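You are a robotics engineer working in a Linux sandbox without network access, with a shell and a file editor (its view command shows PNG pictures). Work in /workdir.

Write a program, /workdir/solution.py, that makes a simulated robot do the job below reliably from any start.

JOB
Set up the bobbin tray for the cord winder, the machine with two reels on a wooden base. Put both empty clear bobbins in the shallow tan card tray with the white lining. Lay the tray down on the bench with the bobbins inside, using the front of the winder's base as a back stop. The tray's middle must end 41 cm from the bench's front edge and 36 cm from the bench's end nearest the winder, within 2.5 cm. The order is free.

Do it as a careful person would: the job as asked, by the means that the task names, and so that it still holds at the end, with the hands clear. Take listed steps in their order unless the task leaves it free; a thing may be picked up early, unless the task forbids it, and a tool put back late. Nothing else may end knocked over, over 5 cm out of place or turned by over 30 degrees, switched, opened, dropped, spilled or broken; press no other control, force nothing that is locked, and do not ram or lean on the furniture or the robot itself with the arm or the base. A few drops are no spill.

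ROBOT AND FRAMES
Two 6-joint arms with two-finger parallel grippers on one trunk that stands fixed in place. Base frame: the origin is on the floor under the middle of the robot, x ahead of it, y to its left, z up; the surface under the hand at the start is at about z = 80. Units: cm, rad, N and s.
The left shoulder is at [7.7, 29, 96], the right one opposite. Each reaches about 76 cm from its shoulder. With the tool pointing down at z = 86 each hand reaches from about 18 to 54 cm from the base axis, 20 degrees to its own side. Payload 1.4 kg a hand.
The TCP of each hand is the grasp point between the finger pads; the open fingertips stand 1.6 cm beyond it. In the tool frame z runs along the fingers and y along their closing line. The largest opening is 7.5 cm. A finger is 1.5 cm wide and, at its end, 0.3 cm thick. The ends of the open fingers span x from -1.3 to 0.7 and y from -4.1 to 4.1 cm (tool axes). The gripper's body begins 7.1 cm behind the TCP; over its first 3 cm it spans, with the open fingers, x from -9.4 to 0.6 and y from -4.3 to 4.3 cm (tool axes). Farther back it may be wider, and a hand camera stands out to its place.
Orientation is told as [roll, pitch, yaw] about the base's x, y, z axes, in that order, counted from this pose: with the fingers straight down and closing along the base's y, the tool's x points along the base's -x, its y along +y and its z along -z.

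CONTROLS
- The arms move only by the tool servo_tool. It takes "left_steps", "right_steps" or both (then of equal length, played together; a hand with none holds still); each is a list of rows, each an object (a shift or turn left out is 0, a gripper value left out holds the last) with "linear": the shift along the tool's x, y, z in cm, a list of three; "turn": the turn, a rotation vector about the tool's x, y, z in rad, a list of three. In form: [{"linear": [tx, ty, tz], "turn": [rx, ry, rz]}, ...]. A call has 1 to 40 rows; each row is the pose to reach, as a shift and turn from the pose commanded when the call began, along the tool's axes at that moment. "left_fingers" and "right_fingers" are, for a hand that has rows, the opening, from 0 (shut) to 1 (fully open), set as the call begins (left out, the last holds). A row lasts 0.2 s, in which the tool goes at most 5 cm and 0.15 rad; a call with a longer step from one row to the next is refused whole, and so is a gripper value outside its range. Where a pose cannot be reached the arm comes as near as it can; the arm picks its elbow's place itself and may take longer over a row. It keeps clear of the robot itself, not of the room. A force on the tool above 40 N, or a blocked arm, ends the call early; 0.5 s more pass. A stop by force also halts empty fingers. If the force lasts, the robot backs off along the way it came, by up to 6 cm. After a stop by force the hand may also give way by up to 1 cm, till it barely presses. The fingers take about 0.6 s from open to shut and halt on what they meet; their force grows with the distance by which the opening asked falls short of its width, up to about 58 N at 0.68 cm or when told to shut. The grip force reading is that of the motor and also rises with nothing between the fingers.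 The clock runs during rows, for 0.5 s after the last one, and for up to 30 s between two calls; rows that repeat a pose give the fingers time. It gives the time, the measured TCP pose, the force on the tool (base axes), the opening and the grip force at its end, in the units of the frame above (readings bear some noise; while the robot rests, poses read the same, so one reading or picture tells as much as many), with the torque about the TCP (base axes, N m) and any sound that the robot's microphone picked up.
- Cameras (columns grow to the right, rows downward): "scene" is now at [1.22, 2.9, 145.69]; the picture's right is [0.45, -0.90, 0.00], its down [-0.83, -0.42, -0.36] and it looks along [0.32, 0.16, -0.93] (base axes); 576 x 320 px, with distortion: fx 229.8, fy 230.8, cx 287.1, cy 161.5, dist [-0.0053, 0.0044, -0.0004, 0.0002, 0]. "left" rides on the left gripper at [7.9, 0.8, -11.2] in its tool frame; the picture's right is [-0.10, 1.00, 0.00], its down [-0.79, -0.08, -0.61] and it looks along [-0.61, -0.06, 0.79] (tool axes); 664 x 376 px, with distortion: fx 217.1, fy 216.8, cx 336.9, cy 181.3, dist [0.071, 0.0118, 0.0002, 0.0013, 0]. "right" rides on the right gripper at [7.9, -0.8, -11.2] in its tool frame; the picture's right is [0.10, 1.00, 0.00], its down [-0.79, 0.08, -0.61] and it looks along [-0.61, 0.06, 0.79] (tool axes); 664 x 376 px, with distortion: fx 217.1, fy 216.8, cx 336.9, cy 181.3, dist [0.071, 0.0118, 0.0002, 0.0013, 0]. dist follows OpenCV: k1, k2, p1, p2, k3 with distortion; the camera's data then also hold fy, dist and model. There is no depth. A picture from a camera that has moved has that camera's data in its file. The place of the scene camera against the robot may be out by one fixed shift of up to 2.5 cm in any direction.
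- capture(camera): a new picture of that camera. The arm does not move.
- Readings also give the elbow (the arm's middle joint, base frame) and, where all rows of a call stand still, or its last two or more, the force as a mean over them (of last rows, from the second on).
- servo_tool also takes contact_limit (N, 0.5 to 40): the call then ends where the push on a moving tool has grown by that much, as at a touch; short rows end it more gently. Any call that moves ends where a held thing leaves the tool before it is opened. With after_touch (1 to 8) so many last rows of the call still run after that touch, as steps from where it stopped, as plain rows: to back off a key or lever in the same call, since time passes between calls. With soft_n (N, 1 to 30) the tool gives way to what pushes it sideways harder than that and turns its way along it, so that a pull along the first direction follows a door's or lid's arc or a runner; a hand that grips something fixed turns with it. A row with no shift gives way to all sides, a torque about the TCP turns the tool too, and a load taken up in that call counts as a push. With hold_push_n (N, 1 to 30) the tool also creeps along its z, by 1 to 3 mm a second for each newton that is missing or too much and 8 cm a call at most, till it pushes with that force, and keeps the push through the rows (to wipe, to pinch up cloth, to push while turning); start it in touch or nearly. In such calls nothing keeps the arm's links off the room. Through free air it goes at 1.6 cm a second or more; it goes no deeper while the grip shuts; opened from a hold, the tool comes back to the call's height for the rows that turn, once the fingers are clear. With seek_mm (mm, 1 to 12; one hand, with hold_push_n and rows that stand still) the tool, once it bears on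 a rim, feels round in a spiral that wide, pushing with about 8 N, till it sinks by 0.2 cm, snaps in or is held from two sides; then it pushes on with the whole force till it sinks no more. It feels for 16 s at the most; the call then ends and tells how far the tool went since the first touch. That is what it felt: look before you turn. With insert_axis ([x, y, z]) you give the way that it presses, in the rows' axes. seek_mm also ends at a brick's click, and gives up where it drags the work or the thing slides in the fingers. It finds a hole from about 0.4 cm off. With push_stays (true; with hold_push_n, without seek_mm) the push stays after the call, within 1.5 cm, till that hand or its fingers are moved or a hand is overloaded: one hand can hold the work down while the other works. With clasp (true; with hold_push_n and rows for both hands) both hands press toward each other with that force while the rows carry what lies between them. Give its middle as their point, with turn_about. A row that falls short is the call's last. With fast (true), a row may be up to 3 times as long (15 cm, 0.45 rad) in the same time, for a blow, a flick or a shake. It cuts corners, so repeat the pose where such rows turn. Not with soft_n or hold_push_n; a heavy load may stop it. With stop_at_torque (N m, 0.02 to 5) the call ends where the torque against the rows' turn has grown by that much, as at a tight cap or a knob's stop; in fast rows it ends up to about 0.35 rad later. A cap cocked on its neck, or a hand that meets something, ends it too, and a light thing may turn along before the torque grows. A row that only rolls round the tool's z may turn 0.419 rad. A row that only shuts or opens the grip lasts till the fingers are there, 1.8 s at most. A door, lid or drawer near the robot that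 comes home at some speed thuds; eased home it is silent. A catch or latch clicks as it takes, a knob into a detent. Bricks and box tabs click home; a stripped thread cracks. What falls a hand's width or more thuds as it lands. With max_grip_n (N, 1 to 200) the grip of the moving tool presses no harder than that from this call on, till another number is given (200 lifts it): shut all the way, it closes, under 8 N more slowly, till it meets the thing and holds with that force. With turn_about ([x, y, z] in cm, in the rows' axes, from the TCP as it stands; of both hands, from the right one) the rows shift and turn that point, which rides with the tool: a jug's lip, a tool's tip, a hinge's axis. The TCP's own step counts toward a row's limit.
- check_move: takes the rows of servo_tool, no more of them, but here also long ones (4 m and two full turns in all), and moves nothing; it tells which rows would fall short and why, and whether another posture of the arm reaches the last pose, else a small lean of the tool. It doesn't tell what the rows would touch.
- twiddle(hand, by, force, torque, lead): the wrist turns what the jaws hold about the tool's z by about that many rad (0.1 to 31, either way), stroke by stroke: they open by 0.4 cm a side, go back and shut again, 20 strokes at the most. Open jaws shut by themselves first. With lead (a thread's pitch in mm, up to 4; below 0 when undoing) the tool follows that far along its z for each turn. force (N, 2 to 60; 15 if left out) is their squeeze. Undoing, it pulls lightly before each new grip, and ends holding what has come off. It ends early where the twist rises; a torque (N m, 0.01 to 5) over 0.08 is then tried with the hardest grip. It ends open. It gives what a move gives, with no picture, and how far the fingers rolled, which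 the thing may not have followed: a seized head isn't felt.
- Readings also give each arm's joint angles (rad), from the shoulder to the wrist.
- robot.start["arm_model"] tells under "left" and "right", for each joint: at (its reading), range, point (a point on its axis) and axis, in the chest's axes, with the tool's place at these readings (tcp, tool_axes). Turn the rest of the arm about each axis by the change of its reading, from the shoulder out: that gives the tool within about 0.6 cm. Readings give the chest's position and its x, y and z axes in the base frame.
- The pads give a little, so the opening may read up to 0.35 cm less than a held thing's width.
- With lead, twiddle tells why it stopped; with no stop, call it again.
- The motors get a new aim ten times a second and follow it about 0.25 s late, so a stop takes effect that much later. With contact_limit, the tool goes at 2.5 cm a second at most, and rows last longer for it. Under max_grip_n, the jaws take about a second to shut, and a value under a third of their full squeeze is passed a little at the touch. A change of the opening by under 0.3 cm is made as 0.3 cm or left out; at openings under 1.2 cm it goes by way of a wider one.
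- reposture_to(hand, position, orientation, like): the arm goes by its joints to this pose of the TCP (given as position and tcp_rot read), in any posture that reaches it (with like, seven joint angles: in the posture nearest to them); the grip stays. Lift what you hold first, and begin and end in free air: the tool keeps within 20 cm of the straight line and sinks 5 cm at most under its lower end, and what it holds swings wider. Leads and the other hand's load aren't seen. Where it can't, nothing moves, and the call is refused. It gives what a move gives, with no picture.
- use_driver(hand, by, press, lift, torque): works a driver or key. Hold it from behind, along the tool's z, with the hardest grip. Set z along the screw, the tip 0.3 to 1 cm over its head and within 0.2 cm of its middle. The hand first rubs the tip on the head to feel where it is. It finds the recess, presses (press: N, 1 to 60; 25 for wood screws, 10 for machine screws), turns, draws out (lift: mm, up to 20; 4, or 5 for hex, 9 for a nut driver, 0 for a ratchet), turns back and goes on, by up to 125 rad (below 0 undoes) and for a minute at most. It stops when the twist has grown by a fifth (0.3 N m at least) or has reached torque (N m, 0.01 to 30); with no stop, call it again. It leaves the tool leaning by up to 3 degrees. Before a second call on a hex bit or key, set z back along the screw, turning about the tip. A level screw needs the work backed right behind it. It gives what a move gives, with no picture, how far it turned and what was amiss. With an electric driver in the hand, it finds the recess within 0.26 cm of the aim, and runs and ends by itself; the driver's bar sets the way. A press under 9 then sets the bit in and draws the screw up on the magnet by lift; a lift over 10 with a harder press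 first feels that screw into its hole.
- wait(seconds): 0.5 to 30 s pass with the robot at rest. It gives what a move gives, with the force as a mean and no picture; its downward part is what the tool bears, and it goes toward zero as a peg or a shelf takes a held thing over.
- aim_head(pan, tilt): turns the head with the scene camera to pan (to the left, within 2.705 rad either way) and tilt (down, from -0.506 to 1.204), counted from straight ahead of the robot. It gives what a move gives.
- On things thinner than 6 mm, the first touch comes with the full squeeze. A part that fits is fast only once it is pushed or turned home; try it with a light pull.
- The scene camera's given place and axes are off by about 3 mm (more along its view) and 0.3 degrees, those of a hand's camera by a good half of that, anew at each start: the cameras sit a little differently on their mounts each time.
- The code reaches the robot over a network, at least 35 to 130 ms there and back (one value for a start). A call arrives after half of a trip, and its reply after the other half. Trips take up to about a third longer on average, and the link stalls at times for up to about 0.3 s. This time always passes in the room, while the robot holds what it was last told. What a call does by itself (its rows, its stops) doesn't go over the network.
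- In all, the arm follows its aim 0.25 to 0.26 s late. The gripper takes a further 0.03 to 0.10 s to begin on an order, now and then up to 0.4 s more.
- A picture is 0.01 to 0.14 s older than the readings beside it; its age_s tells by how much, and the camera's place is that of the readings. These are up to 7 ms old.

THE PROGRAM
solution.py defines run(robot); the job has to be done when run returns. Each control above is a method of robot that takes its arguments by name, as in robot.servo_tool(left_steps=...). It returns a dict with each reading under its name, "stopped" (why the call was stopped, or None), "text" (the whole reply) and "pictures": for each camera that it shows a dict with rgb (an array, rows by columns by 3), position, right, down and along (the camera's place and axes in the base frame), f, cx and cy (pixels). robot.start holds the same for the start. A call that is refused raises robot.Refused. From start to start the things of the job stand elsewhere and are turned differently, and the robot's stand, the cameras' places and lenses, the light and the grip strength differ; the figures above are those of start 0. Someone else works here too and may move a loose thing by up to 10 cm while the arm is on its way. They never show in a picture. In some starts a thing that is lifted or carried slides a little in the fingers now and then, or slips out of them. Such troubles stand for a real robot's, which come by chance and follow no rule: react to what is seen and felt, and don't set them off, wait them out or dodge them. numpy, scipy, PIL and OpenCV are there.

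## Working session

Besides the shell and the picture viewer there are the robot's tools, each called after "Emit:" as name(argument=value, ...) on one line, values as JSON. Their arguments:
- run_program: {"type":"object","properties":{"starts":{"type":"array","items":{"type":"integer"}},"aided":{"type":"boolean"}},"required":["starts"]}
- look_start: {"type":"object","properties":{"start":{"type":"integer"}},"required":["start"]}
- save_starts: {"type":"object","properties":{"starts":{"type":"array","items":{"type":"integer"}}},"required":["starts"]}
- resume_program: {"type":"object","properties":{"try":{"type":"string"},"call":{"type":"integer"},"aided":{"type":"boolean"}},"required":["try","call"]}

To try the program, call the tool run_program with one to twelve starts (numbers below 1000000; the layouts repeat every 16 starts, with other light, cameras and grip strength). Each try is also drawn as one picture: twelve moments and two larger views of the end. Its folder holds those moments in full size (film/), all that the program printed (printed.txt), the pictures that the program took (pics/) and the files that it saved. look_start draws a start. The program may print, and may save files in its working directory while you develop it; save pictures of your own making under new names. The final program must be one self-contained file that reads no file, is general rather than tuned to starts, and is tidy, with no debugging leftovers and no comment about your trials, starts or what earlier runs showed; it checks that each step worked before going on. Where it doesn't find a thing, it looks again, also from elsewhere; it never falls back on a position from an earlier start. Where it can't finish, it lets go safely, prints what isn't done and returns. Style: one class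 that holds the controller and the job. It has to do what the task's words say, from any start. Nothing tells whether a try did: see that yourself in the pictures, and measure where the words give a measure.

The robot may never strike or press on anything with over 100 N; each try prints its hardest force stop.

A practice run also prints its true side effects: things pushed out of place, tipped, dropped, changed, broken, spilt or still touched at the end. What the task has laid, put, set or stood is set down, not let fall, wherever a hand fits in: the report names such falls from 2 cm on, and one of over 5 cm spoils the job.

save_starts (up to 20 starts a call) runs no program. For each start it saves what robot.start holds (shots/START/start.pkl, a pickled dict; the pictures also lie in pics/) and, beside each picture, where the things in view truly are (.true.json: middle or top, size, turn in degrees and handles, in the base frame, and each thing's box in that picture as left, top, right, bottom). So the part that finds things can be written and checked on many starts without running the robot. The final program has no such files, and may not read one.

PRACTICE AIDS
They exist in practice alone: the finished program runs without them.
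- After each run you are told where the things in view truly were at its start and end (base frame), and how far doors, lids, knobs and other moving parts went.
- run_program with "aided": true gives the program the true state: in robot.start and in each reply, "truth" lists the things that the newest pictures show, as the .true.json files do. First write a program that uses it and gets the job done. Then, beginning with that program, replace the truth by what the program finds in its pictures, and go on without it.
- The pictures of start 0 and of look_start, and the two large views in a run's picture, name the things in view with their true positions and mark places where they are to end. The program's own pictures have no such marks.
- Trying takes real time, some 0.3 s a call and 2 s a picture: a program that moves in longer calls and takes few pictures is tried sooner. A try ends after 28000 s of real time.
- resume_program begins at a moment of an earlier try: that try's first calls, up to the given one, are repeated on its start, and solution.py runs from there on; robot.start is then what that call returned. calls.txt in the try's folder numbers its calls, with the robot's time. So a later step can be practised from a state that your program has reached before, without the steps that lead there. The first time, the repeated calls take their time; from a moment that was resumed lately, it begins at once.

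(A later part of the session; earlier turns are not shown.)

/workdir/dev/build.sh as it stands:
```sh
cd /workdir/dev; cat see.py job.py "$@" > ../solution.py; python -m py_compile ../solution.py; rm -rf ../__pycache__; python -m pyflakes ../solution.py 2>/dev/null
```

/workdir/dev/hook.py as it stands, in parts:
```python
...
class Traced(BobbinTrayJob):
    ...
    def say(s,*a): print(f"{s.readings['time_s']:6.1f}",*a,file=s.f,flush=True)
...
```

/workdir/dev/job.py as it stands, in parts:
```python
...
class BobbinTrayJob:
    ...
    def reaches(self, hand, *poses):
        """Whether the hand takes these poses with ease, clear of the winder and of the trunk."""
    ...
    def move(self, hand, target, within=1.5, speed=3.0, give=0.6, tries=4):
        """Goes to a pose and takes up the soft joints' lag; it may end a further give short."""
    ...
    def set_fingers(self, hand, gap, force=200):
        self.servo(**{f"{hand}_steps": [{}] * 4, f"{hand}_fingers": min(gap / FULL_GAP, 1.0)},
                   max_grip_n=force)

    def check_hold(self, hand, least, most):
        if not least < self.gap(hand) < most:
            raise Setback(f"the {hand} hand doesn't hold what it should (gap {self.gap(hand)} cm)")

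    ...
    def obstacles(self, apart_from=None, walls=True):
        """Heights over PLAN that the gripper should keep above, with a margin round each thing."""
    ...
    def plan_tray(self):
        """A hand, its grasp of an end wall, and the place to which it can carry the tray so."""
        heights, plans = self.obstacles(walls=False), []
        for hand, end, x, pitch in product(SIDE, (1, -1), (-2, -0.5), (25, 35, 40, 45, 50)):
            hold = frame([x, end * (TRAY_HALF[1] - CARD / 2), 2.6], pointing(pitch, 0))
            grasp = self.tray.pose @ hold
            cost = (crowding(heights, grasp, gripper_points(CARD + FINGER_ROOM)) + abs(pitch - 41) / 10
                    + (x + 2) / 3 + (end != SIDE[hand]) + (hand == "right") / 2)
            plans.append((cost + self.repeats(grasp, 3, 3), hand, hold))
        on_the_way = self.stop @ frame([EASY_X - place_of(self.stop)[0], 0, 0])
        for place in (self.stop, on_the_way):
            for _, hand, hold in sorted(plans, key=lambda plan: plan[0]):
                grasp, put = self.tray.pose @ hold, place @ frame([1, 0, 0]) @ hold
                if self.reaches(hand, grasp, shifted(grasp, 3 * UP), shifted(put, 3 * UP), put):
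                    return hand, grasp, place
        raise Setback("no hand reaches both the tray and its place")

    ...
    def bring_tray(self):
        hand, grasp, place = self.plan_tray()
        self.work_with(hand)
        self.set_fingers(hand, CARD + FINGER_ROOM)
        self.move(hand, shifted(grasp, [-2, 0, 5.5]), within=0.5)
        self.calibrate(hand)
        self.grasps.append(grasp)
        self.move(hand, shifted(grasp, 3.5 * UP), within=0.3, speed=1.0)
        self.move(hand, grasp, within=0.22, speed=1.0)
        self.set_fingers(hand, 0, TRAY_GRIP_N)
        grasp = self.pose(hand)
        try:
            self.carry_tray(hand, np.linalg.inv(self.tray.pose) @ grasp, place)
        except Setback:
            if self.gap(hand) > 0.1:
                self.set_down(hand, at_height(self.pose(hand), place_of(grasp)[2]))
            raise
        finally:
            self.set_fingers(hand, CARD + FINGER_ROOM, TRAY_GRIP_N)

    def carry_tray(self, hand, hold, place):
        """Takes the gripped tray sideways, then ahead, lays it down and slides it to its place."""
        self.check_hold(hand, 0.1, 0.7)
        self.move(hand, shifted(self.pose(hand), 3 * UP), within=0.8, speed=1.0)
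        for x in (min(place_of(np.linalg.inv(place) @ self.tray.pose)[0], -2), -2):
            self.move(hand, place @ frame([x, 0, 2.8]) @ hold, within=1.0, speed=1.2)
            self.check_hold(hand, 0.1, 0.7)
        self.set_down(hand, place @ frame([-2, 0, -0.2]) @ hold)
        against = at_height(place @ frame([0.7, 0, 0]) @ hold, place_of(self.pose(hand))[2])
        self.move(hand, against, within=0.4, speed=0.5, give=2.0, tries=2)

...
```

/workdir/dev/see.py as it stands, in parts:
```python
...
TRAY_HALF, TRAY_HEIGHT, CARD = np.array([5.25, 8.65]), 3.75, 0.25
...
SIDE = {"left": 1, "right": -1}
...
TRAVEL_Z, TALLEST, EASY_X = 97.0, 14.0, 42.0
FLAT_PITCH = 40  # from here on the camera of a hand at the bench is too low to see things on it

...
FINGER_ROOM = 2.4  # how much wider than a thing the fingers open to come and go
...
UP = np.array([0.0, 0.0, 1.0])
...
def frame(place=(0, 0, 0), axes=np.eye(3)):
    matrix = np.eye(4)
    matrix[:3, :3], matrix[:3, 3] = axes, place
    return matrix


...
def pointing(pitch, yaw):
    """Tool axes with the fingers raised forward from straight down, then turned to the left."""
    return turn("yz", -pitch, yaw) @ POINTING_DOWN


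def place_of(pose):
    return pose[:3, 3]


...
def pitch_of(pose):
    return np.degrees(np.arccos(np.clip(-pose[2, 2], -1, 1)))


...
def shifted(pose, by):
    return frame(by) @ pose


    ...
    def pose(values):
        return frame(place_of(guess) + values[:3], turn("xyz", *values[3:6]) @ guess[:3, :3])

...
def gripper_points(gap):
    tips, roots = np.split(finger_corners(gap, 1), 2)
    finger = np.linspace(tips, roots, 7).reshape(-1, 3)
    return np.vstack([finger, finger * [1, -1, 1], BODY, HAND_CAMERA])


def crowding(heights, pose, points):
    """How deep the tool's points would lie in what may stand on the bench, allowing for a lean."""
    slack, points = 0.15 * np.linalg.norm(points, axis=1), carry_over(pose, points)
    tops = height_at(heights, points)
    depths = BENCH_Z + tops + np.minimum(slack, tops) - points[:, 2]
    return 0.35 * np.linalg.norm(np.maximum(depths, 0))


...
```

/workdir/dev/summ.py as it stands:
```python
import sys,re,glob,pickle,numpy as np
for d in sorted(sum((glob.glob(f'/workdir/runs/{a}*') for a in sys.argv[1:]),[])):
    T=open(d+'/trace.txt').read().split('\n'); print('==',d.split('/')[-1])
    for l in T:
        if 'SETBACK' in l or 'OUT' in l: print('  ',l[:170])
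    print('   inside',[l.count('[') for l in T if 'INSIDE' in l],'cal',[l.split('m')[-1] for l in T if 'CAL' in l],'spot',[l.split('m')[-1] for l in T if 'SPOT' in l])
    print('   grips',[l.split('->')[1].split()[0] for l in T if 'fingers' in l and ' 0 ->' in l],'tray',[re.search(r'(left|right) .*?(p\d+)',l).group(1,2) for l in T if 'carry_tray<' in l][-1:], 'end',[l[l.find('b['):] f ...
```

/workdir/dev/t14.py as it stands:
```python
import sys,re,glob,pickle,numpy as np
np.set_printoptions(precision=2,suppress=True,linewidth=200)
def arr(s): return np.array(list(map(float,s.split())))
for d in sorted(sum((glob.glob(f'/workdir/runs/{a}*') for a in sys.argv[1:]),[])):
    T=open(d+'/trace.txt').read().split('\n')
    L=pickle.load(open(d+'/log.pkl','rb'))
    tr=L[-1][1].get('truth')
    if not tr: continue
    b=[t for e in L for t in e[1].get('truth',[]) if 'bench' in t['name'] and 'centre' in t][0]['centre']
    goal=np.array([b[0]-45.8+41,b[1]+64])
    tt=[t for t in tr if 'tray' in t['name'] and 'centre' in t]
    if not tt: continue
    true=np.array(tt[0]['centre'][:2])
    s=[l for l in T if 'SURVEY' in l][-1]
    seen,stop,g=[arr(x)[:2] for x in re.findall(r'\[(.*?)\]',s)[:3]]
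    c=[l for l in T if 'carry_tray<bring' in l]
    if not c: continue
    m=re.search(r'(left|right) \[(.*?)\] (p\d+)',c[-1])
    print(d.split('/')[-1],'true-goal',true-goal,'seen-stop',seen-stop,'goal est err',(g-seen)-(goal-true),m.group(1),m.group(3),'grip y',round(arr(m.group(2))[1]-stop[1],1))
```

View /workdir/v/a.png

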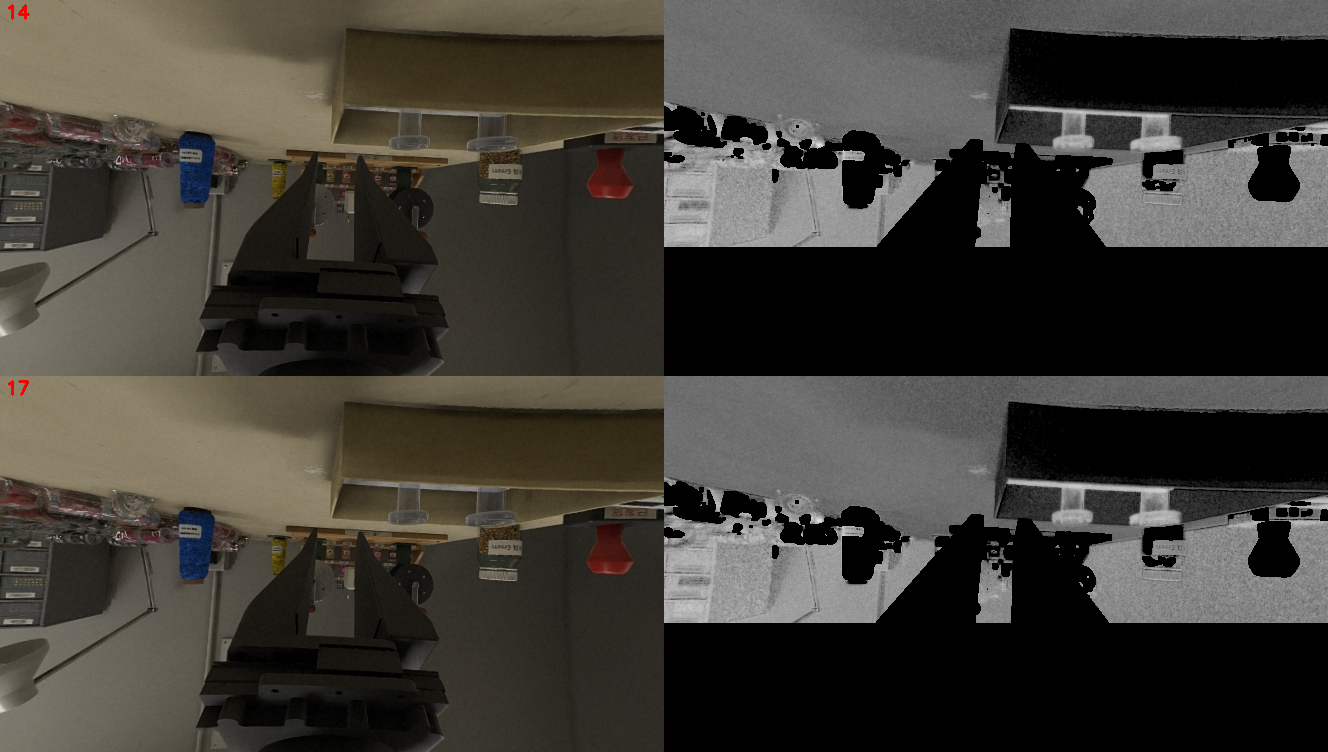

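```bash
cd /workdir/dev
python - <<'E'
s=open('job.py').read()
def rep(a,b):
    global s
    assert s.count(a)==1,(a,s.count(a)); s=s.replace(a,b)
rep("""            cost = (crowding(heights, grasp, gripper_points(CARD + FINGER_ROOM)) + abs(pitch - 41) / 10
                    + (x + 2) / 3 + (end != SIDE[hand]) + (hand == "right") / 2)
""","""            cost = (crowding(heights, grasp, points) + abs(pitch - 41) / 10 + (x + 2) / 3
                    + (end != SIDE[hand]) + (hand == "right") / 2)
""")
rep("""        heights, plans = self.obstacles(walls=False), []
""","""        heights, points, plans = self.obstacles(walls=False), gripper_points(CARD + FINGER_ROOM), []
""")
rep("self.reaches(hand, grasp, shifted(grasp, 3 * UP), shifted(put, 3 * UP), put)","self.reaches(hand, shifted(grasp, 8 * UP), grasp, shifted(put, 3 * UP), put)")
rep("self.move(hand, shifted(grasp, [-2, 0, 5.5]), within=0.5)","self.move(hand, shifted(grasp, [-1, 0, 8]), within=0.5)")
rep("""        self.check_hold(hand, 0.1, 0.7)
        self.move(hand, shifted(self.pose(hand), 3 * UP), within=0.8, speed=1.0)
        for x in (min(place_of(np.linalg.inv(place) @ self.tray.pose)[0], -2), -2):
""","""        start = min(place_of(np.linalg.inv(place) @ self.tray.pose)[0], -2)
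        place = place @ frame([0, -start * INWARD_DRIFT * SIDE[hand], 0])
        self.check_hold(hand, 0.1, 0.7)
        self.move(hand, shifted(self.pose(hand), 3 * UP), within=0.8, speed=1.0)
        for x in (start, -2):
""")
open('job.py','w').write(s)
s=open('see.py').read()
rep("FLAT_PITCH = 40","INWARD_DRIFT = 0.02  # how far a hand strays from its own side for each cm that it reaches ahead\nFLAT_PITCH = 40")
open('see.py','w').write(s)
E
cat > sc_tray.py <<'E'

def scenario(j):
    # the tray is let go, turned, in mid-carry
    g=j.glide; st={'n':0}
    def glide(hand,target,speed):
        who=j.who(2)
        d=place_of(target)-place_of(j.pose(hand))
        if who.startswith('carry_tray') and d[0]>10 and st['n']<1:
            st['n']+=1
            p=j.pose(hand); rng=np.random.default_rng(int(abs(d[0])*1000))
            share=rng.choice([0.3,0.7,0.9]); yaw=rng.choice([-25,-12,12,25])
            g(hand,frame(place_of(p)+share*d,pointing(pitch_of(p),yaw*(1.15-share)/.85)),speed)
            j.set_fingers(hand,3,30); 
            q=j.pose(hand); g(hand,shifted(q,[0,0,2]),1.0)
            j.set_fingers(hand,0,30); j.say('DROPPED',share,yaw)
        g(hand,target,speed)
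    j.glide=glide
E
sh build.sh hook.py sc_tray.py; awk 'length>100{print FILENAME": "FNR": "length}' see.py job.py
```

```text
(no output)
```

Emit:
run_program(starts=[33,34,40,44], aided=true)

```text
start 33: the program ran to its end; ended at 212 s after 156 calls; force stops 0; side effects: none; picture: runs/019_start33/film.png
truly, at the start (base frame, cm): empty bobbin middle [46.4, -17.4, 82.2], turned -112.0 degrees; kraft sample tray top [37.0, 0.1, 80.2], turned -90.0 degrees; empty bobbin middle [45.2, 8.1, 82.2], turned 1.0 degrees; kraft sample tray middle [37.0, 0.1, 81.9], turned -90.0 degrees; packing bench middle [68.8, -70.0, 40.0], turned -90.0 degrees; calculator middle [33.0, 20.0, 81.0], turned -96.0 degrees; order card middle [35.0, -60.0, 80.0], turned -90.0 degrees; rubber stamp middle [45.0, 23.0, 83.9], turned -82.0 degrees; bead jar lid middle [59.0, 23.0, 88.9], turned -80.0 degrees; wrapped lilac spool middle [52.7, -50.9, 81.4], turned 174.0 degrees; wrapped coral spool middle [53.8, -46.4, 81.4], turned 72.0 degrees; bead jar middle [59.0, 23.0, 84.6], turned -80.0 degrees; wrapped ivory spool middle [55.4, -35.7, 81.4], turned 46.0 degrees; blossom twin pack middle [58.5, -41.1, 81.4], turned -52.0 degrees; clear pack of orange cord middle [58.7, -53.6, 81.5], turned -90.0 degrees; wrapped dusky rose spool middle [54.9, -64.2, 81.5], turned -17.0 degrees
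truly, at the end (base frame, cm): empty bobbin middle [64.7, -8.9, 82.5], turned -121.0 degrees; kraft sample tray top [65.1, -5.8, 80.2], turned -90.0 degrees; empty bobbin middle [64.2, -3.2, 82.5], turned 2.0 degrees; kraft sample tray middle [65.2, -5.8, 81.9], turned -90.0 degrees; packing bench middle [68.8, -70.0, 40.0], turned -90.0 degrees; calculator middle [33.0, 20.0, 81.0], turned -96.0 degrees; rubber stamp middle [45.0, 23.0, 83.9], turned -82.0 degrees; order card middle [35.0, -60.0, 80.0], turned -90.0 degrees; wrapped coral spool middle [53.8, -46.4, 81.4], turned 72.0 degrees; wrapped ivory spool middle [55.4, -35.7, 81.4], turned 46.0 degrees; wrapped lilac spool middle [52.7, -50.9, 81.4], turned 174.0 degrees; bead jar lid middle [59.0, 23.0, 88.9], turned -80.0 degrees; blossom twin pack middle [58.5, -41.1, 81.4], turned -52.0 degrees; blue cord cone middle [60.5, -30.0, 86.2], turned -90.0 degrees; bead jar middle [59.0, 23.0, 84.6], turned -80.0 degrees; clear pack of orange cord middle [58.7, -53.6, 81.5], turned -90.0 degrees
truly, parts that move: counter reset button slides from 0 (shut) to 2 (open) mm: -0 at the start, -0 to -0 on the way, -0 at the end; supply reel crank turns from 0 (shut) to 360 (open) degrees: 0 at the start, 0 to 0 on the way, 0 at the end; winder crank turns from 0 (shut) to 360 (open) degrees: 0 at the start, 0 to 0 on the way, 0 at the end; left cone cupboard door turns from 0 (shut) to 108 (open) degrees: 0 at the start, 0 to 0 on the way, 0 at the end
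Setback: the right hand doesn't hold what it should (gap 0.0 cm).
Done: both bobbins are in the tray, 1.0 cm from the asked place.

start 34: the program ran to its end; ended at 205 s after 155 calls; force stops 0; side effects: none; picture: runs/019_start34/film.png
truly, at the start (base frame, cm): empty bobbin middle [50.6, -16.3, 82.2], turned 1.0 degrees; kraft sample tray top [42.3, -4.2, 80.2], turned -90.0 degrees; empty bobbin middle [49.1, 20.6, 82.2], turned 74.0 degrees; kraft sample tray middle [42.3, -4.2, 81.9], turned -90.0 degrees; packing bench middle [73.8, -60.0, 40.0], turned -90.0 degrees; order card middle [40.0, -50.0, 80.0], turned -90.0 degrees; calculator middle [38.0, 30.0, 81.0], turned -96.0 degrees; rubber stamp middle [50.0, 33.0, 83.9], turned -82.0 degrees; marker pen middle [42.0, -70.0, 80.9], turned -90.0 degrees; wrapped lilac spool middle [57.7, -40.9, 81.4], turned 174.0 degrees; wrapped coral spool middle [58.8, -36.4, 81.4], turned 72.0 degrees; wrapped dusky rose spool middle [59.9, -54.2, 81.5], turned -17.0 degrees; bead jar lid middle [64.0, 33.0, 88.9], turned -80.0 degrees; clear pack of orange cord middle [63.7, -43.6, 81.5], turned -90.0 degrees; bead jar middle [64.0, 33.0, 84.6], turned -80.0 degrees; wrapped plum spool middle [64.6, -55.4, 81.5], turned -111.0 degrees
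truly, at the end (base frame, cm): empty bobbin middle [69.8, 0.8, 82.5], turned -11.0 degrees; kraft sample tray top [70.1, 3.6, 80.2], turned -91.0 degrees; empty bobbin middle [69.8, 6.3, 82.5], turned 62.0 degrees; kraft sample tray middle [70.1, 3.6, 81.9], turned -91.0 degrees; packing bench middle [73.8, -60.0, 40.0], turned -90.0 degrees; calculator middle [38.0, 30.0, 81.0], turned -96.0 degrees; order card middle [40.0, -50.0, 80.0], turned -90.0 degrees; rubber stamp middle [50.0, 33.0, 83.9], turned -82.0 degrees; wrapped lilac spool middle [57.7, -40.9, 81.4], turned 174.0 degrees; wrapped coral spool middle [58.8, -36.4, 81.4], turned 72.0 degrees; bead jar lid middle [64.0, 33.0, 88.9], turned -80.0 degrees; bead jar middle [64.0, 33.0, 84.6], turned -80.0 degrees; marker pen middle [42.0, -70.0, 80.9], turned -90.0 degrees; wrapped ivory spool middle [60.4, -25.7, 81.4], turned 46.0 degrees; wrapped dusky rose spool middle [59.9, -54.2, 81.5], turned -17.0 degrees; clear pack of orange cord middle [63.7, -43.6, 81.5], turned -90.0 degrees
truly, parts that move: winder crank turns from 0 (shut) to 360 (open) degrees: 0 at the start, 0 to 0 on the way, 0 at the end; counter reset button slides from 0 (shut) to 2 (open) mm: -0 at the start, -0 to -0 on the way, -0 at the end; supply reel crank turns from 0 (shut) to 360 (open) degrees: 0 at the start, 0 to 0 on the way, 0 at the end
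Setback: the left hand doesn't hold what it should (gap 0.0 cm).
Done: both bobbins are in the tray, 0.9 cm from the asked place.

start 40: the program ran to its end; ended at 213 s after 157 calls; force stops 0; side effects: none; picture: runs/019_start40/film.png
truly, at the start (base frame, cm): empty bobbin middle [42.8, -18.7, 82.2], turned 113.0 degrees; kraft sample tray top [35.2, -0.3, 80.2], turned -90.0 degrees; empty bobbin middle [40.9, 15.4, 82.2], turned 42.0 degrees; kraft sample tray middle [35.2, -0.3, 81.9], turned -90.0 degrees; packing bench middle [63.8, -70.0, 40.0], turned -90.0 degrees; calculator middle [28.0, 20.0, 81.0], turned -96.0 degrees; order card middle [30.0, -60.0, 80.0], turned -90.0 degrees; rubber stamp middle [40.0, 23.0, 83.9], turned -82.0 degrees; wrapped lilac spool middle [47.7, -50.9, 81.4], turned 174.0 degrees; wrapped coral spool middle [48.8, -46.4, 81.4], turned 72.0 degrees; wrapped ivory spool middle [50.4, -35.7, 81.4], turned 46.0 degrees; blossom twin pack middle [53.5, -41.1, 81.4], turned -52.0 degrees; clear pack of orange cord middle [53.7, -53.6, 81.5], turned -90.0 degrees; wrapped dusky rose spool middle [49.9, -64.2, 81.5], turned -17.0 degrees; bead jar middle [54.0, 23.0, 84.6], turned -80.0 degrees; blue cord cone middle [55.5, -30.0, 86.2], turned -90.0 degrees
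truly, at the end (base frame, cm): empty bobbin middle [60.5, -9.6, 82.5], turned 101.0 degrees; kraft sample tray top [60.1, -6.6, 80.2], turned -90.0 degrees; empty bobbin middle [60.3, -4.1, 82.5], turned 92.0 degrees; kraft sample tray middle [60.1, -6.6, 81.9], turned -90.0 degrees; packing bench middle [63.8, -70.0, 40.0], turned -90.0 degrees; rubber stamp middle [40.0, 23.0, 83.9], turned -82.0 degrees; calculator middle [28.0, 20.0, 81.0], turned -96.0 degrees; wrapped ivory spool middle [50.4, -35.7, 81.4], turned 46.0 degrees; wrapped coral spool middle [48.8, -46.4, 81.4], turned 72.0 degrees; order card middle [30.0, -60.0, 80.0], turned -90.0 degrees; wrapped lilac spool middle [47.7, -50.9, 81.4], turned 174.0 degrees; blue cord cone middle [55.5, -30.0, 86.2], turned -90.0 degrees; blossom twin pack middle [53.5, -41.1, 81.4], turned -52.0 degrees; bead jar lid middle [54.0, 23.0, 88.9], turned -80.0 degrees; bead jar middle [54.0, 23.0, 84.6], turned -80.0 degrees; clear pack of orange cord middle [53.7, -53.6, 81.5], turned -90.0 degrees
truly, parts that move: counter reset button slides from 0 (shut) to 2 (open) mm: -0 at the start, -0 to -0 on the way, -0 at the end; winder crank turns from 0 (shut) to 360 (open) degrees: 0 at the start, 0 to 0 on the way, 0 at the end; supply reel crank turns from 0 (shut) to 360 (open) degrees: 0 at the start, 0 to 0 on the way, 0 at the end
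Setback: the left hand doesn't hold what it should (gap 0.0 cm).
Done: both bobbins are in the tray, 0.4 cm from the asked place.

start 44: the program ran to its end; ended at 225 s after 173 calls; force stops 0; side effects: none; picture: runs/019_start44/film.png
truly, at the start (base frame, cm): empty bobbin middle [45.3, -30.8, 82.2], turned 86.0 degrees; kraft sample tray top [38.5, -13.7, 80.2], turned -90.0 degrees; empty bobbin middle [48.8, 6.5, 82.2], turned -68.0 degrees; kraft sample tray middle [38.5, -13.7, 81.9], turned -90.0 degrees; packing bench middle [68.8, -70.0, 40.0], turned -90.0 degrees; calculator middle [33.0, 20.0, 81.0], turned -96.0 degrees; rubber stamp middle [45.0, 23.0, 83.9], turned -82.0 degrees; wrapped ivory spool middle [55.4, -35.7, 81.4], turned 46.0 degrees; blue cord cone middle [60.5, -30.0, 86.2], turned -90.0 degrees; wrapped coral spool middle [53.8, -46.4, 81.4], turned 72.0 degrees; blossom twin pack middle [58.5, -41.1, 81.4], turned -52.0 degrees; bead jar lid middle [59.0, 23.0, 88.9], turned -80.0 degrees; wrapped lilac spool middle [52.7, -50.9, 81.4], turned 174.0 degrees; bead jar middle [59.0, 23.0, 84.6], turned -80.0 degrees; order card middle [35.0, -60.0, 80.0], turned -90.0 degrees; camel twin pack middle [65.9, -40.3, 81.4], turned -52.0 degrees
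truly, at the end (base frame, cm): empty bobbin middle [65.0, -9.3, 82.5], turned 85.0 degrees; kraft sample tray top [65.0, -6.1, 80.2], turned -90.0 degrees; empty bobbin middle [64.7, -2.3, 82.5], turned -59.0 degrees; kraft sample tray middle [65.0, -6.1, 81.9], turned -90.0 degrees; packing bench middle [68.8, -70.0, 40.0], turned -90.0 degrees; calculator middle [33.0, 20.0, 81.0], turned -96.0 degrees; rubber stamp middle [45.0, 23.0, 83.9], turned -82.0 degrees; order card middle [35.0, -60.0, 80.0], turned -90.0 degrees; wrapped coral spool middle [53.8, -46.4, 81.4], turned 72.0 degrees; wrapped lilac spool middle [52.7, -50.9, 81.4], turned 174.0 degrees; wrapped ivory spool middle [55.4, -35.7, 81.4], turned 46.0 degrees; bead jar lid middle [59.0, 23.0, 88.9], turned -80.0 degrees; blossom twin pack middle [58.5, -41.1, 81.4], turned -52.0 degrees; bead jar middle [59.0, 23.0, 84.6], turned -80.0 degrees; blue cord cone middle [60.5, -30.0, 86.2], turned -90.0 degrees; clear pack of orange cord middle [58.7, -53.6, 81.5], turned -90.0 degrees
truly, parts that move: counter reset button slides from 0 (shut) to 2 (open) mm: -0 at the start, -0 to -0 on the way, -0 at the end; supply reel crank turns from 0 (shut) to 360 (open) degrees: 0 at the start, 0 to 0 on the way, 0 at the end; winder crank turns from 0 (shut) to 360 (open) degrees: 0 at the start, 0 to 0 on the way, 0 at the end
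Setback: no bobbin is where one was expected.
Setback: the left hand doesn't hold what it should (gap 0.0 cm).
Done: both bobbins are in the tray, 1.0 cm from the asked place.
```

```bash
cd /workdir; python dev/summ.py 019; python dev/t14.py 019; grep -H "DROPPED" runs/019*/trace.txt | cut -c1-120
```

```text
== 019_start33
    141.2 SETBACK the right hand doesn't hold what it should (gap 0.0 cm)
   inside [0, 1, 2, 2, 2, 2, 2] cal ['0.72', '0.75', '0.75', '0.75', '0.72', '0.77', '0.75'] spot ['0.88', '0.90', '0.82', '0.89', '0.89', '0.89']
   grips ['2.73', '2.71', '2.79', '2.75', '0.22', '0.0', '0.24'] tray [('left', 'p50')] end 0
== 019_start34
    135.3 SETBACK the left hand doesn't hold what it should (gap 0.0 cm)
   inside [0, 1, 2, 2, 2, 2, 2] cal ['0.79', '0.78', '0.77', '0.78', '0.78', '0.74', '0.73'] spot ['0.94', '0.94', '0.94', '0.94', '0.95', '0.94']
   grips ['2.77', '2.76', '2.74', '2.7', '0.23', '0.0', '0.23'] tray [('left', 'p45')] end 0
== 019_start40
    141.0 SETBACK the left hand doesn't hold what it should (gap 0.0 cm)
   inside [0, 1, 2, 2, 2, 2, 2] cal ['0.79', '0.76', '0.76', '0.76', '0.73', '0.73', '0.74'] spot ['0.93', '0.94', '0.94', '0.89', '0.92', '0.91']
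   grips ['2.75', '2.73', '2.89', '2.83', '0.24', '0.0', '0.24'] tray [('left', 'p40')] end 0
== 019_start44
     23.7 SETBACK no bobbin is where one was expected
    152.3 SETBACK the left hand doesn't hold what it should (gap 0.0 cm)
   inside [0, 0, 1, 2, 2, 2, 2, 2] cal ['0.77', '0.76', '0.79', '0.71', '0.79', '0.80', '0.80', '0.75'] spot ['0.94', '0.95', '0.92', '0.92', '0.93', '0.93', '0.93']
   grips ['2.76', '2.73', '2.76', '2.73', '0.25', '0.0', '0.25'] tray [('left', 'p50')] end 0
019_start33 true-goal [1.2 0.2] seen-stop [-0.1   0.43] goal est err [ 0.26 -0.23] left p50 grip y 8.8
019_start34 true-goal [ 1.1 -0.4] seen-stop [-0.42  0.04] goal est err [ 0.21 -0.44] left p45 grip y 9.0
019_start40 true-goal [ 1.1 -0.6] seen-stop [-0.21 -0.1 ] goal est err [ 0.66 -0.5 ] left p40 grip y 8.7
019_start44 true-goal [ 1.  -0.1] seen-stop [-0.51  0.19] goal est err [ 0.07 -0.29] left p50 grip y 8.8
runs/019_start33/trace.txt: 137.8 DROPPED 0.7 -12
runs/019_start34/trace.txt: 130.1 DROPPED 0.3 -12
runs/019_start40/trace.txt: 137.7 DROPPED 0.7 25
runs/019_start44/trace.txt: 147.3 DROPPED 0.3 25
```

```bash
cd /workdir && cat dev/build.sh && sh dev/build.sh && wc -l solution.py && python -m pyflakes solution.py; cat dev/summ.py; cat dev/t14.py
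```

```text
cd /workdir/dev; cat see.py job.py "$@" > ../solution.py; python -m py_compile ../solution.py; rm -rf ../__pycache__; python -m pyflakes ../solution.py 2>/dev/null
import sys,re,glob,pickle,numpy as np
for d in sorted(sum((glob.glob(f'/workdir/runs/{a}*') for a in sys.argv[1:]),[])):
    T=open(d+'/trace.txt').read().split('\n'); print('==',d.split('/')[-1])
    for l in T:
        if 'SETBACK' in l or 'OUT' in l: print('  ',l[:170])
    print('   inside',[l.count('[') for l in T if 'INSIDE' in l],'cal',[l.split('m')[-1] for l in T if 'CAL' in l],'spot',[l.split('m')[-1] for l in T if 'SPOT' in l])
    print('   grips',[l.split('->')[1].split()[0] for l in T if 'fingers' in l and ' 0 ->' in l],'tray',[re.search(r'(left|right) .*?(p\d+)',l).group(1,2) for l in T if 'carry_tray<' in l][-1:], 'end',[l[l.find('b['):] for l in T if 'look' in l and 'scene' in l][-1][:100])
import sys,re,glob,pickle,numpy as np
np.set_printoptions(precision=2,suppress=True,linewidth=200)
def arr(s): return np.array(list(map(float,s.split())))
for d in sorted(sum((glob.glob(f'/workdir/runs/{a}*') for a in sys.argv[1:]),[])):
    T=open(d+'/trace.txt').read().split('\n')
    L=pickle.load(open(d+'/log.pkl','rb'))
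    tr=L[-1][1].get('truth')
    if not tr: continue
    b=[t for e in L for t in e[1].get('truth',[]) if 'bench' in t['name'] and 'centre' in t][0]['centre']
    goal=np.array([b[0]-45.8+41,b[1]+64])
    tt=[t for t in tr if 'tray' in t['name'] and 'centre' in t]
    if not tt: continue
    true=np.array(tt[0]['centre'][:2])
    s=[l for l in T if 'SURVEY' in l][-1]
    seen,stop,g=[arr(x)[:2] for x in re.findall(r'\[(.*?)\]',s)[:3]]
    c=[l for l in T if 'carry_tray<bring' in l]
    if not c: continue
    m=re.search(r'(left|right) \[(.*?)\] (p\d+)',c[-1])
    print(d.split('/')[-1],'true-goal',true-goal,'seen-stop',seen-stop,'goal est err',(g-seen)-(goal-true),m.group(1),m.group(3),'grip y',round(arr(m.group(2))[1]-stop[1],1))
```

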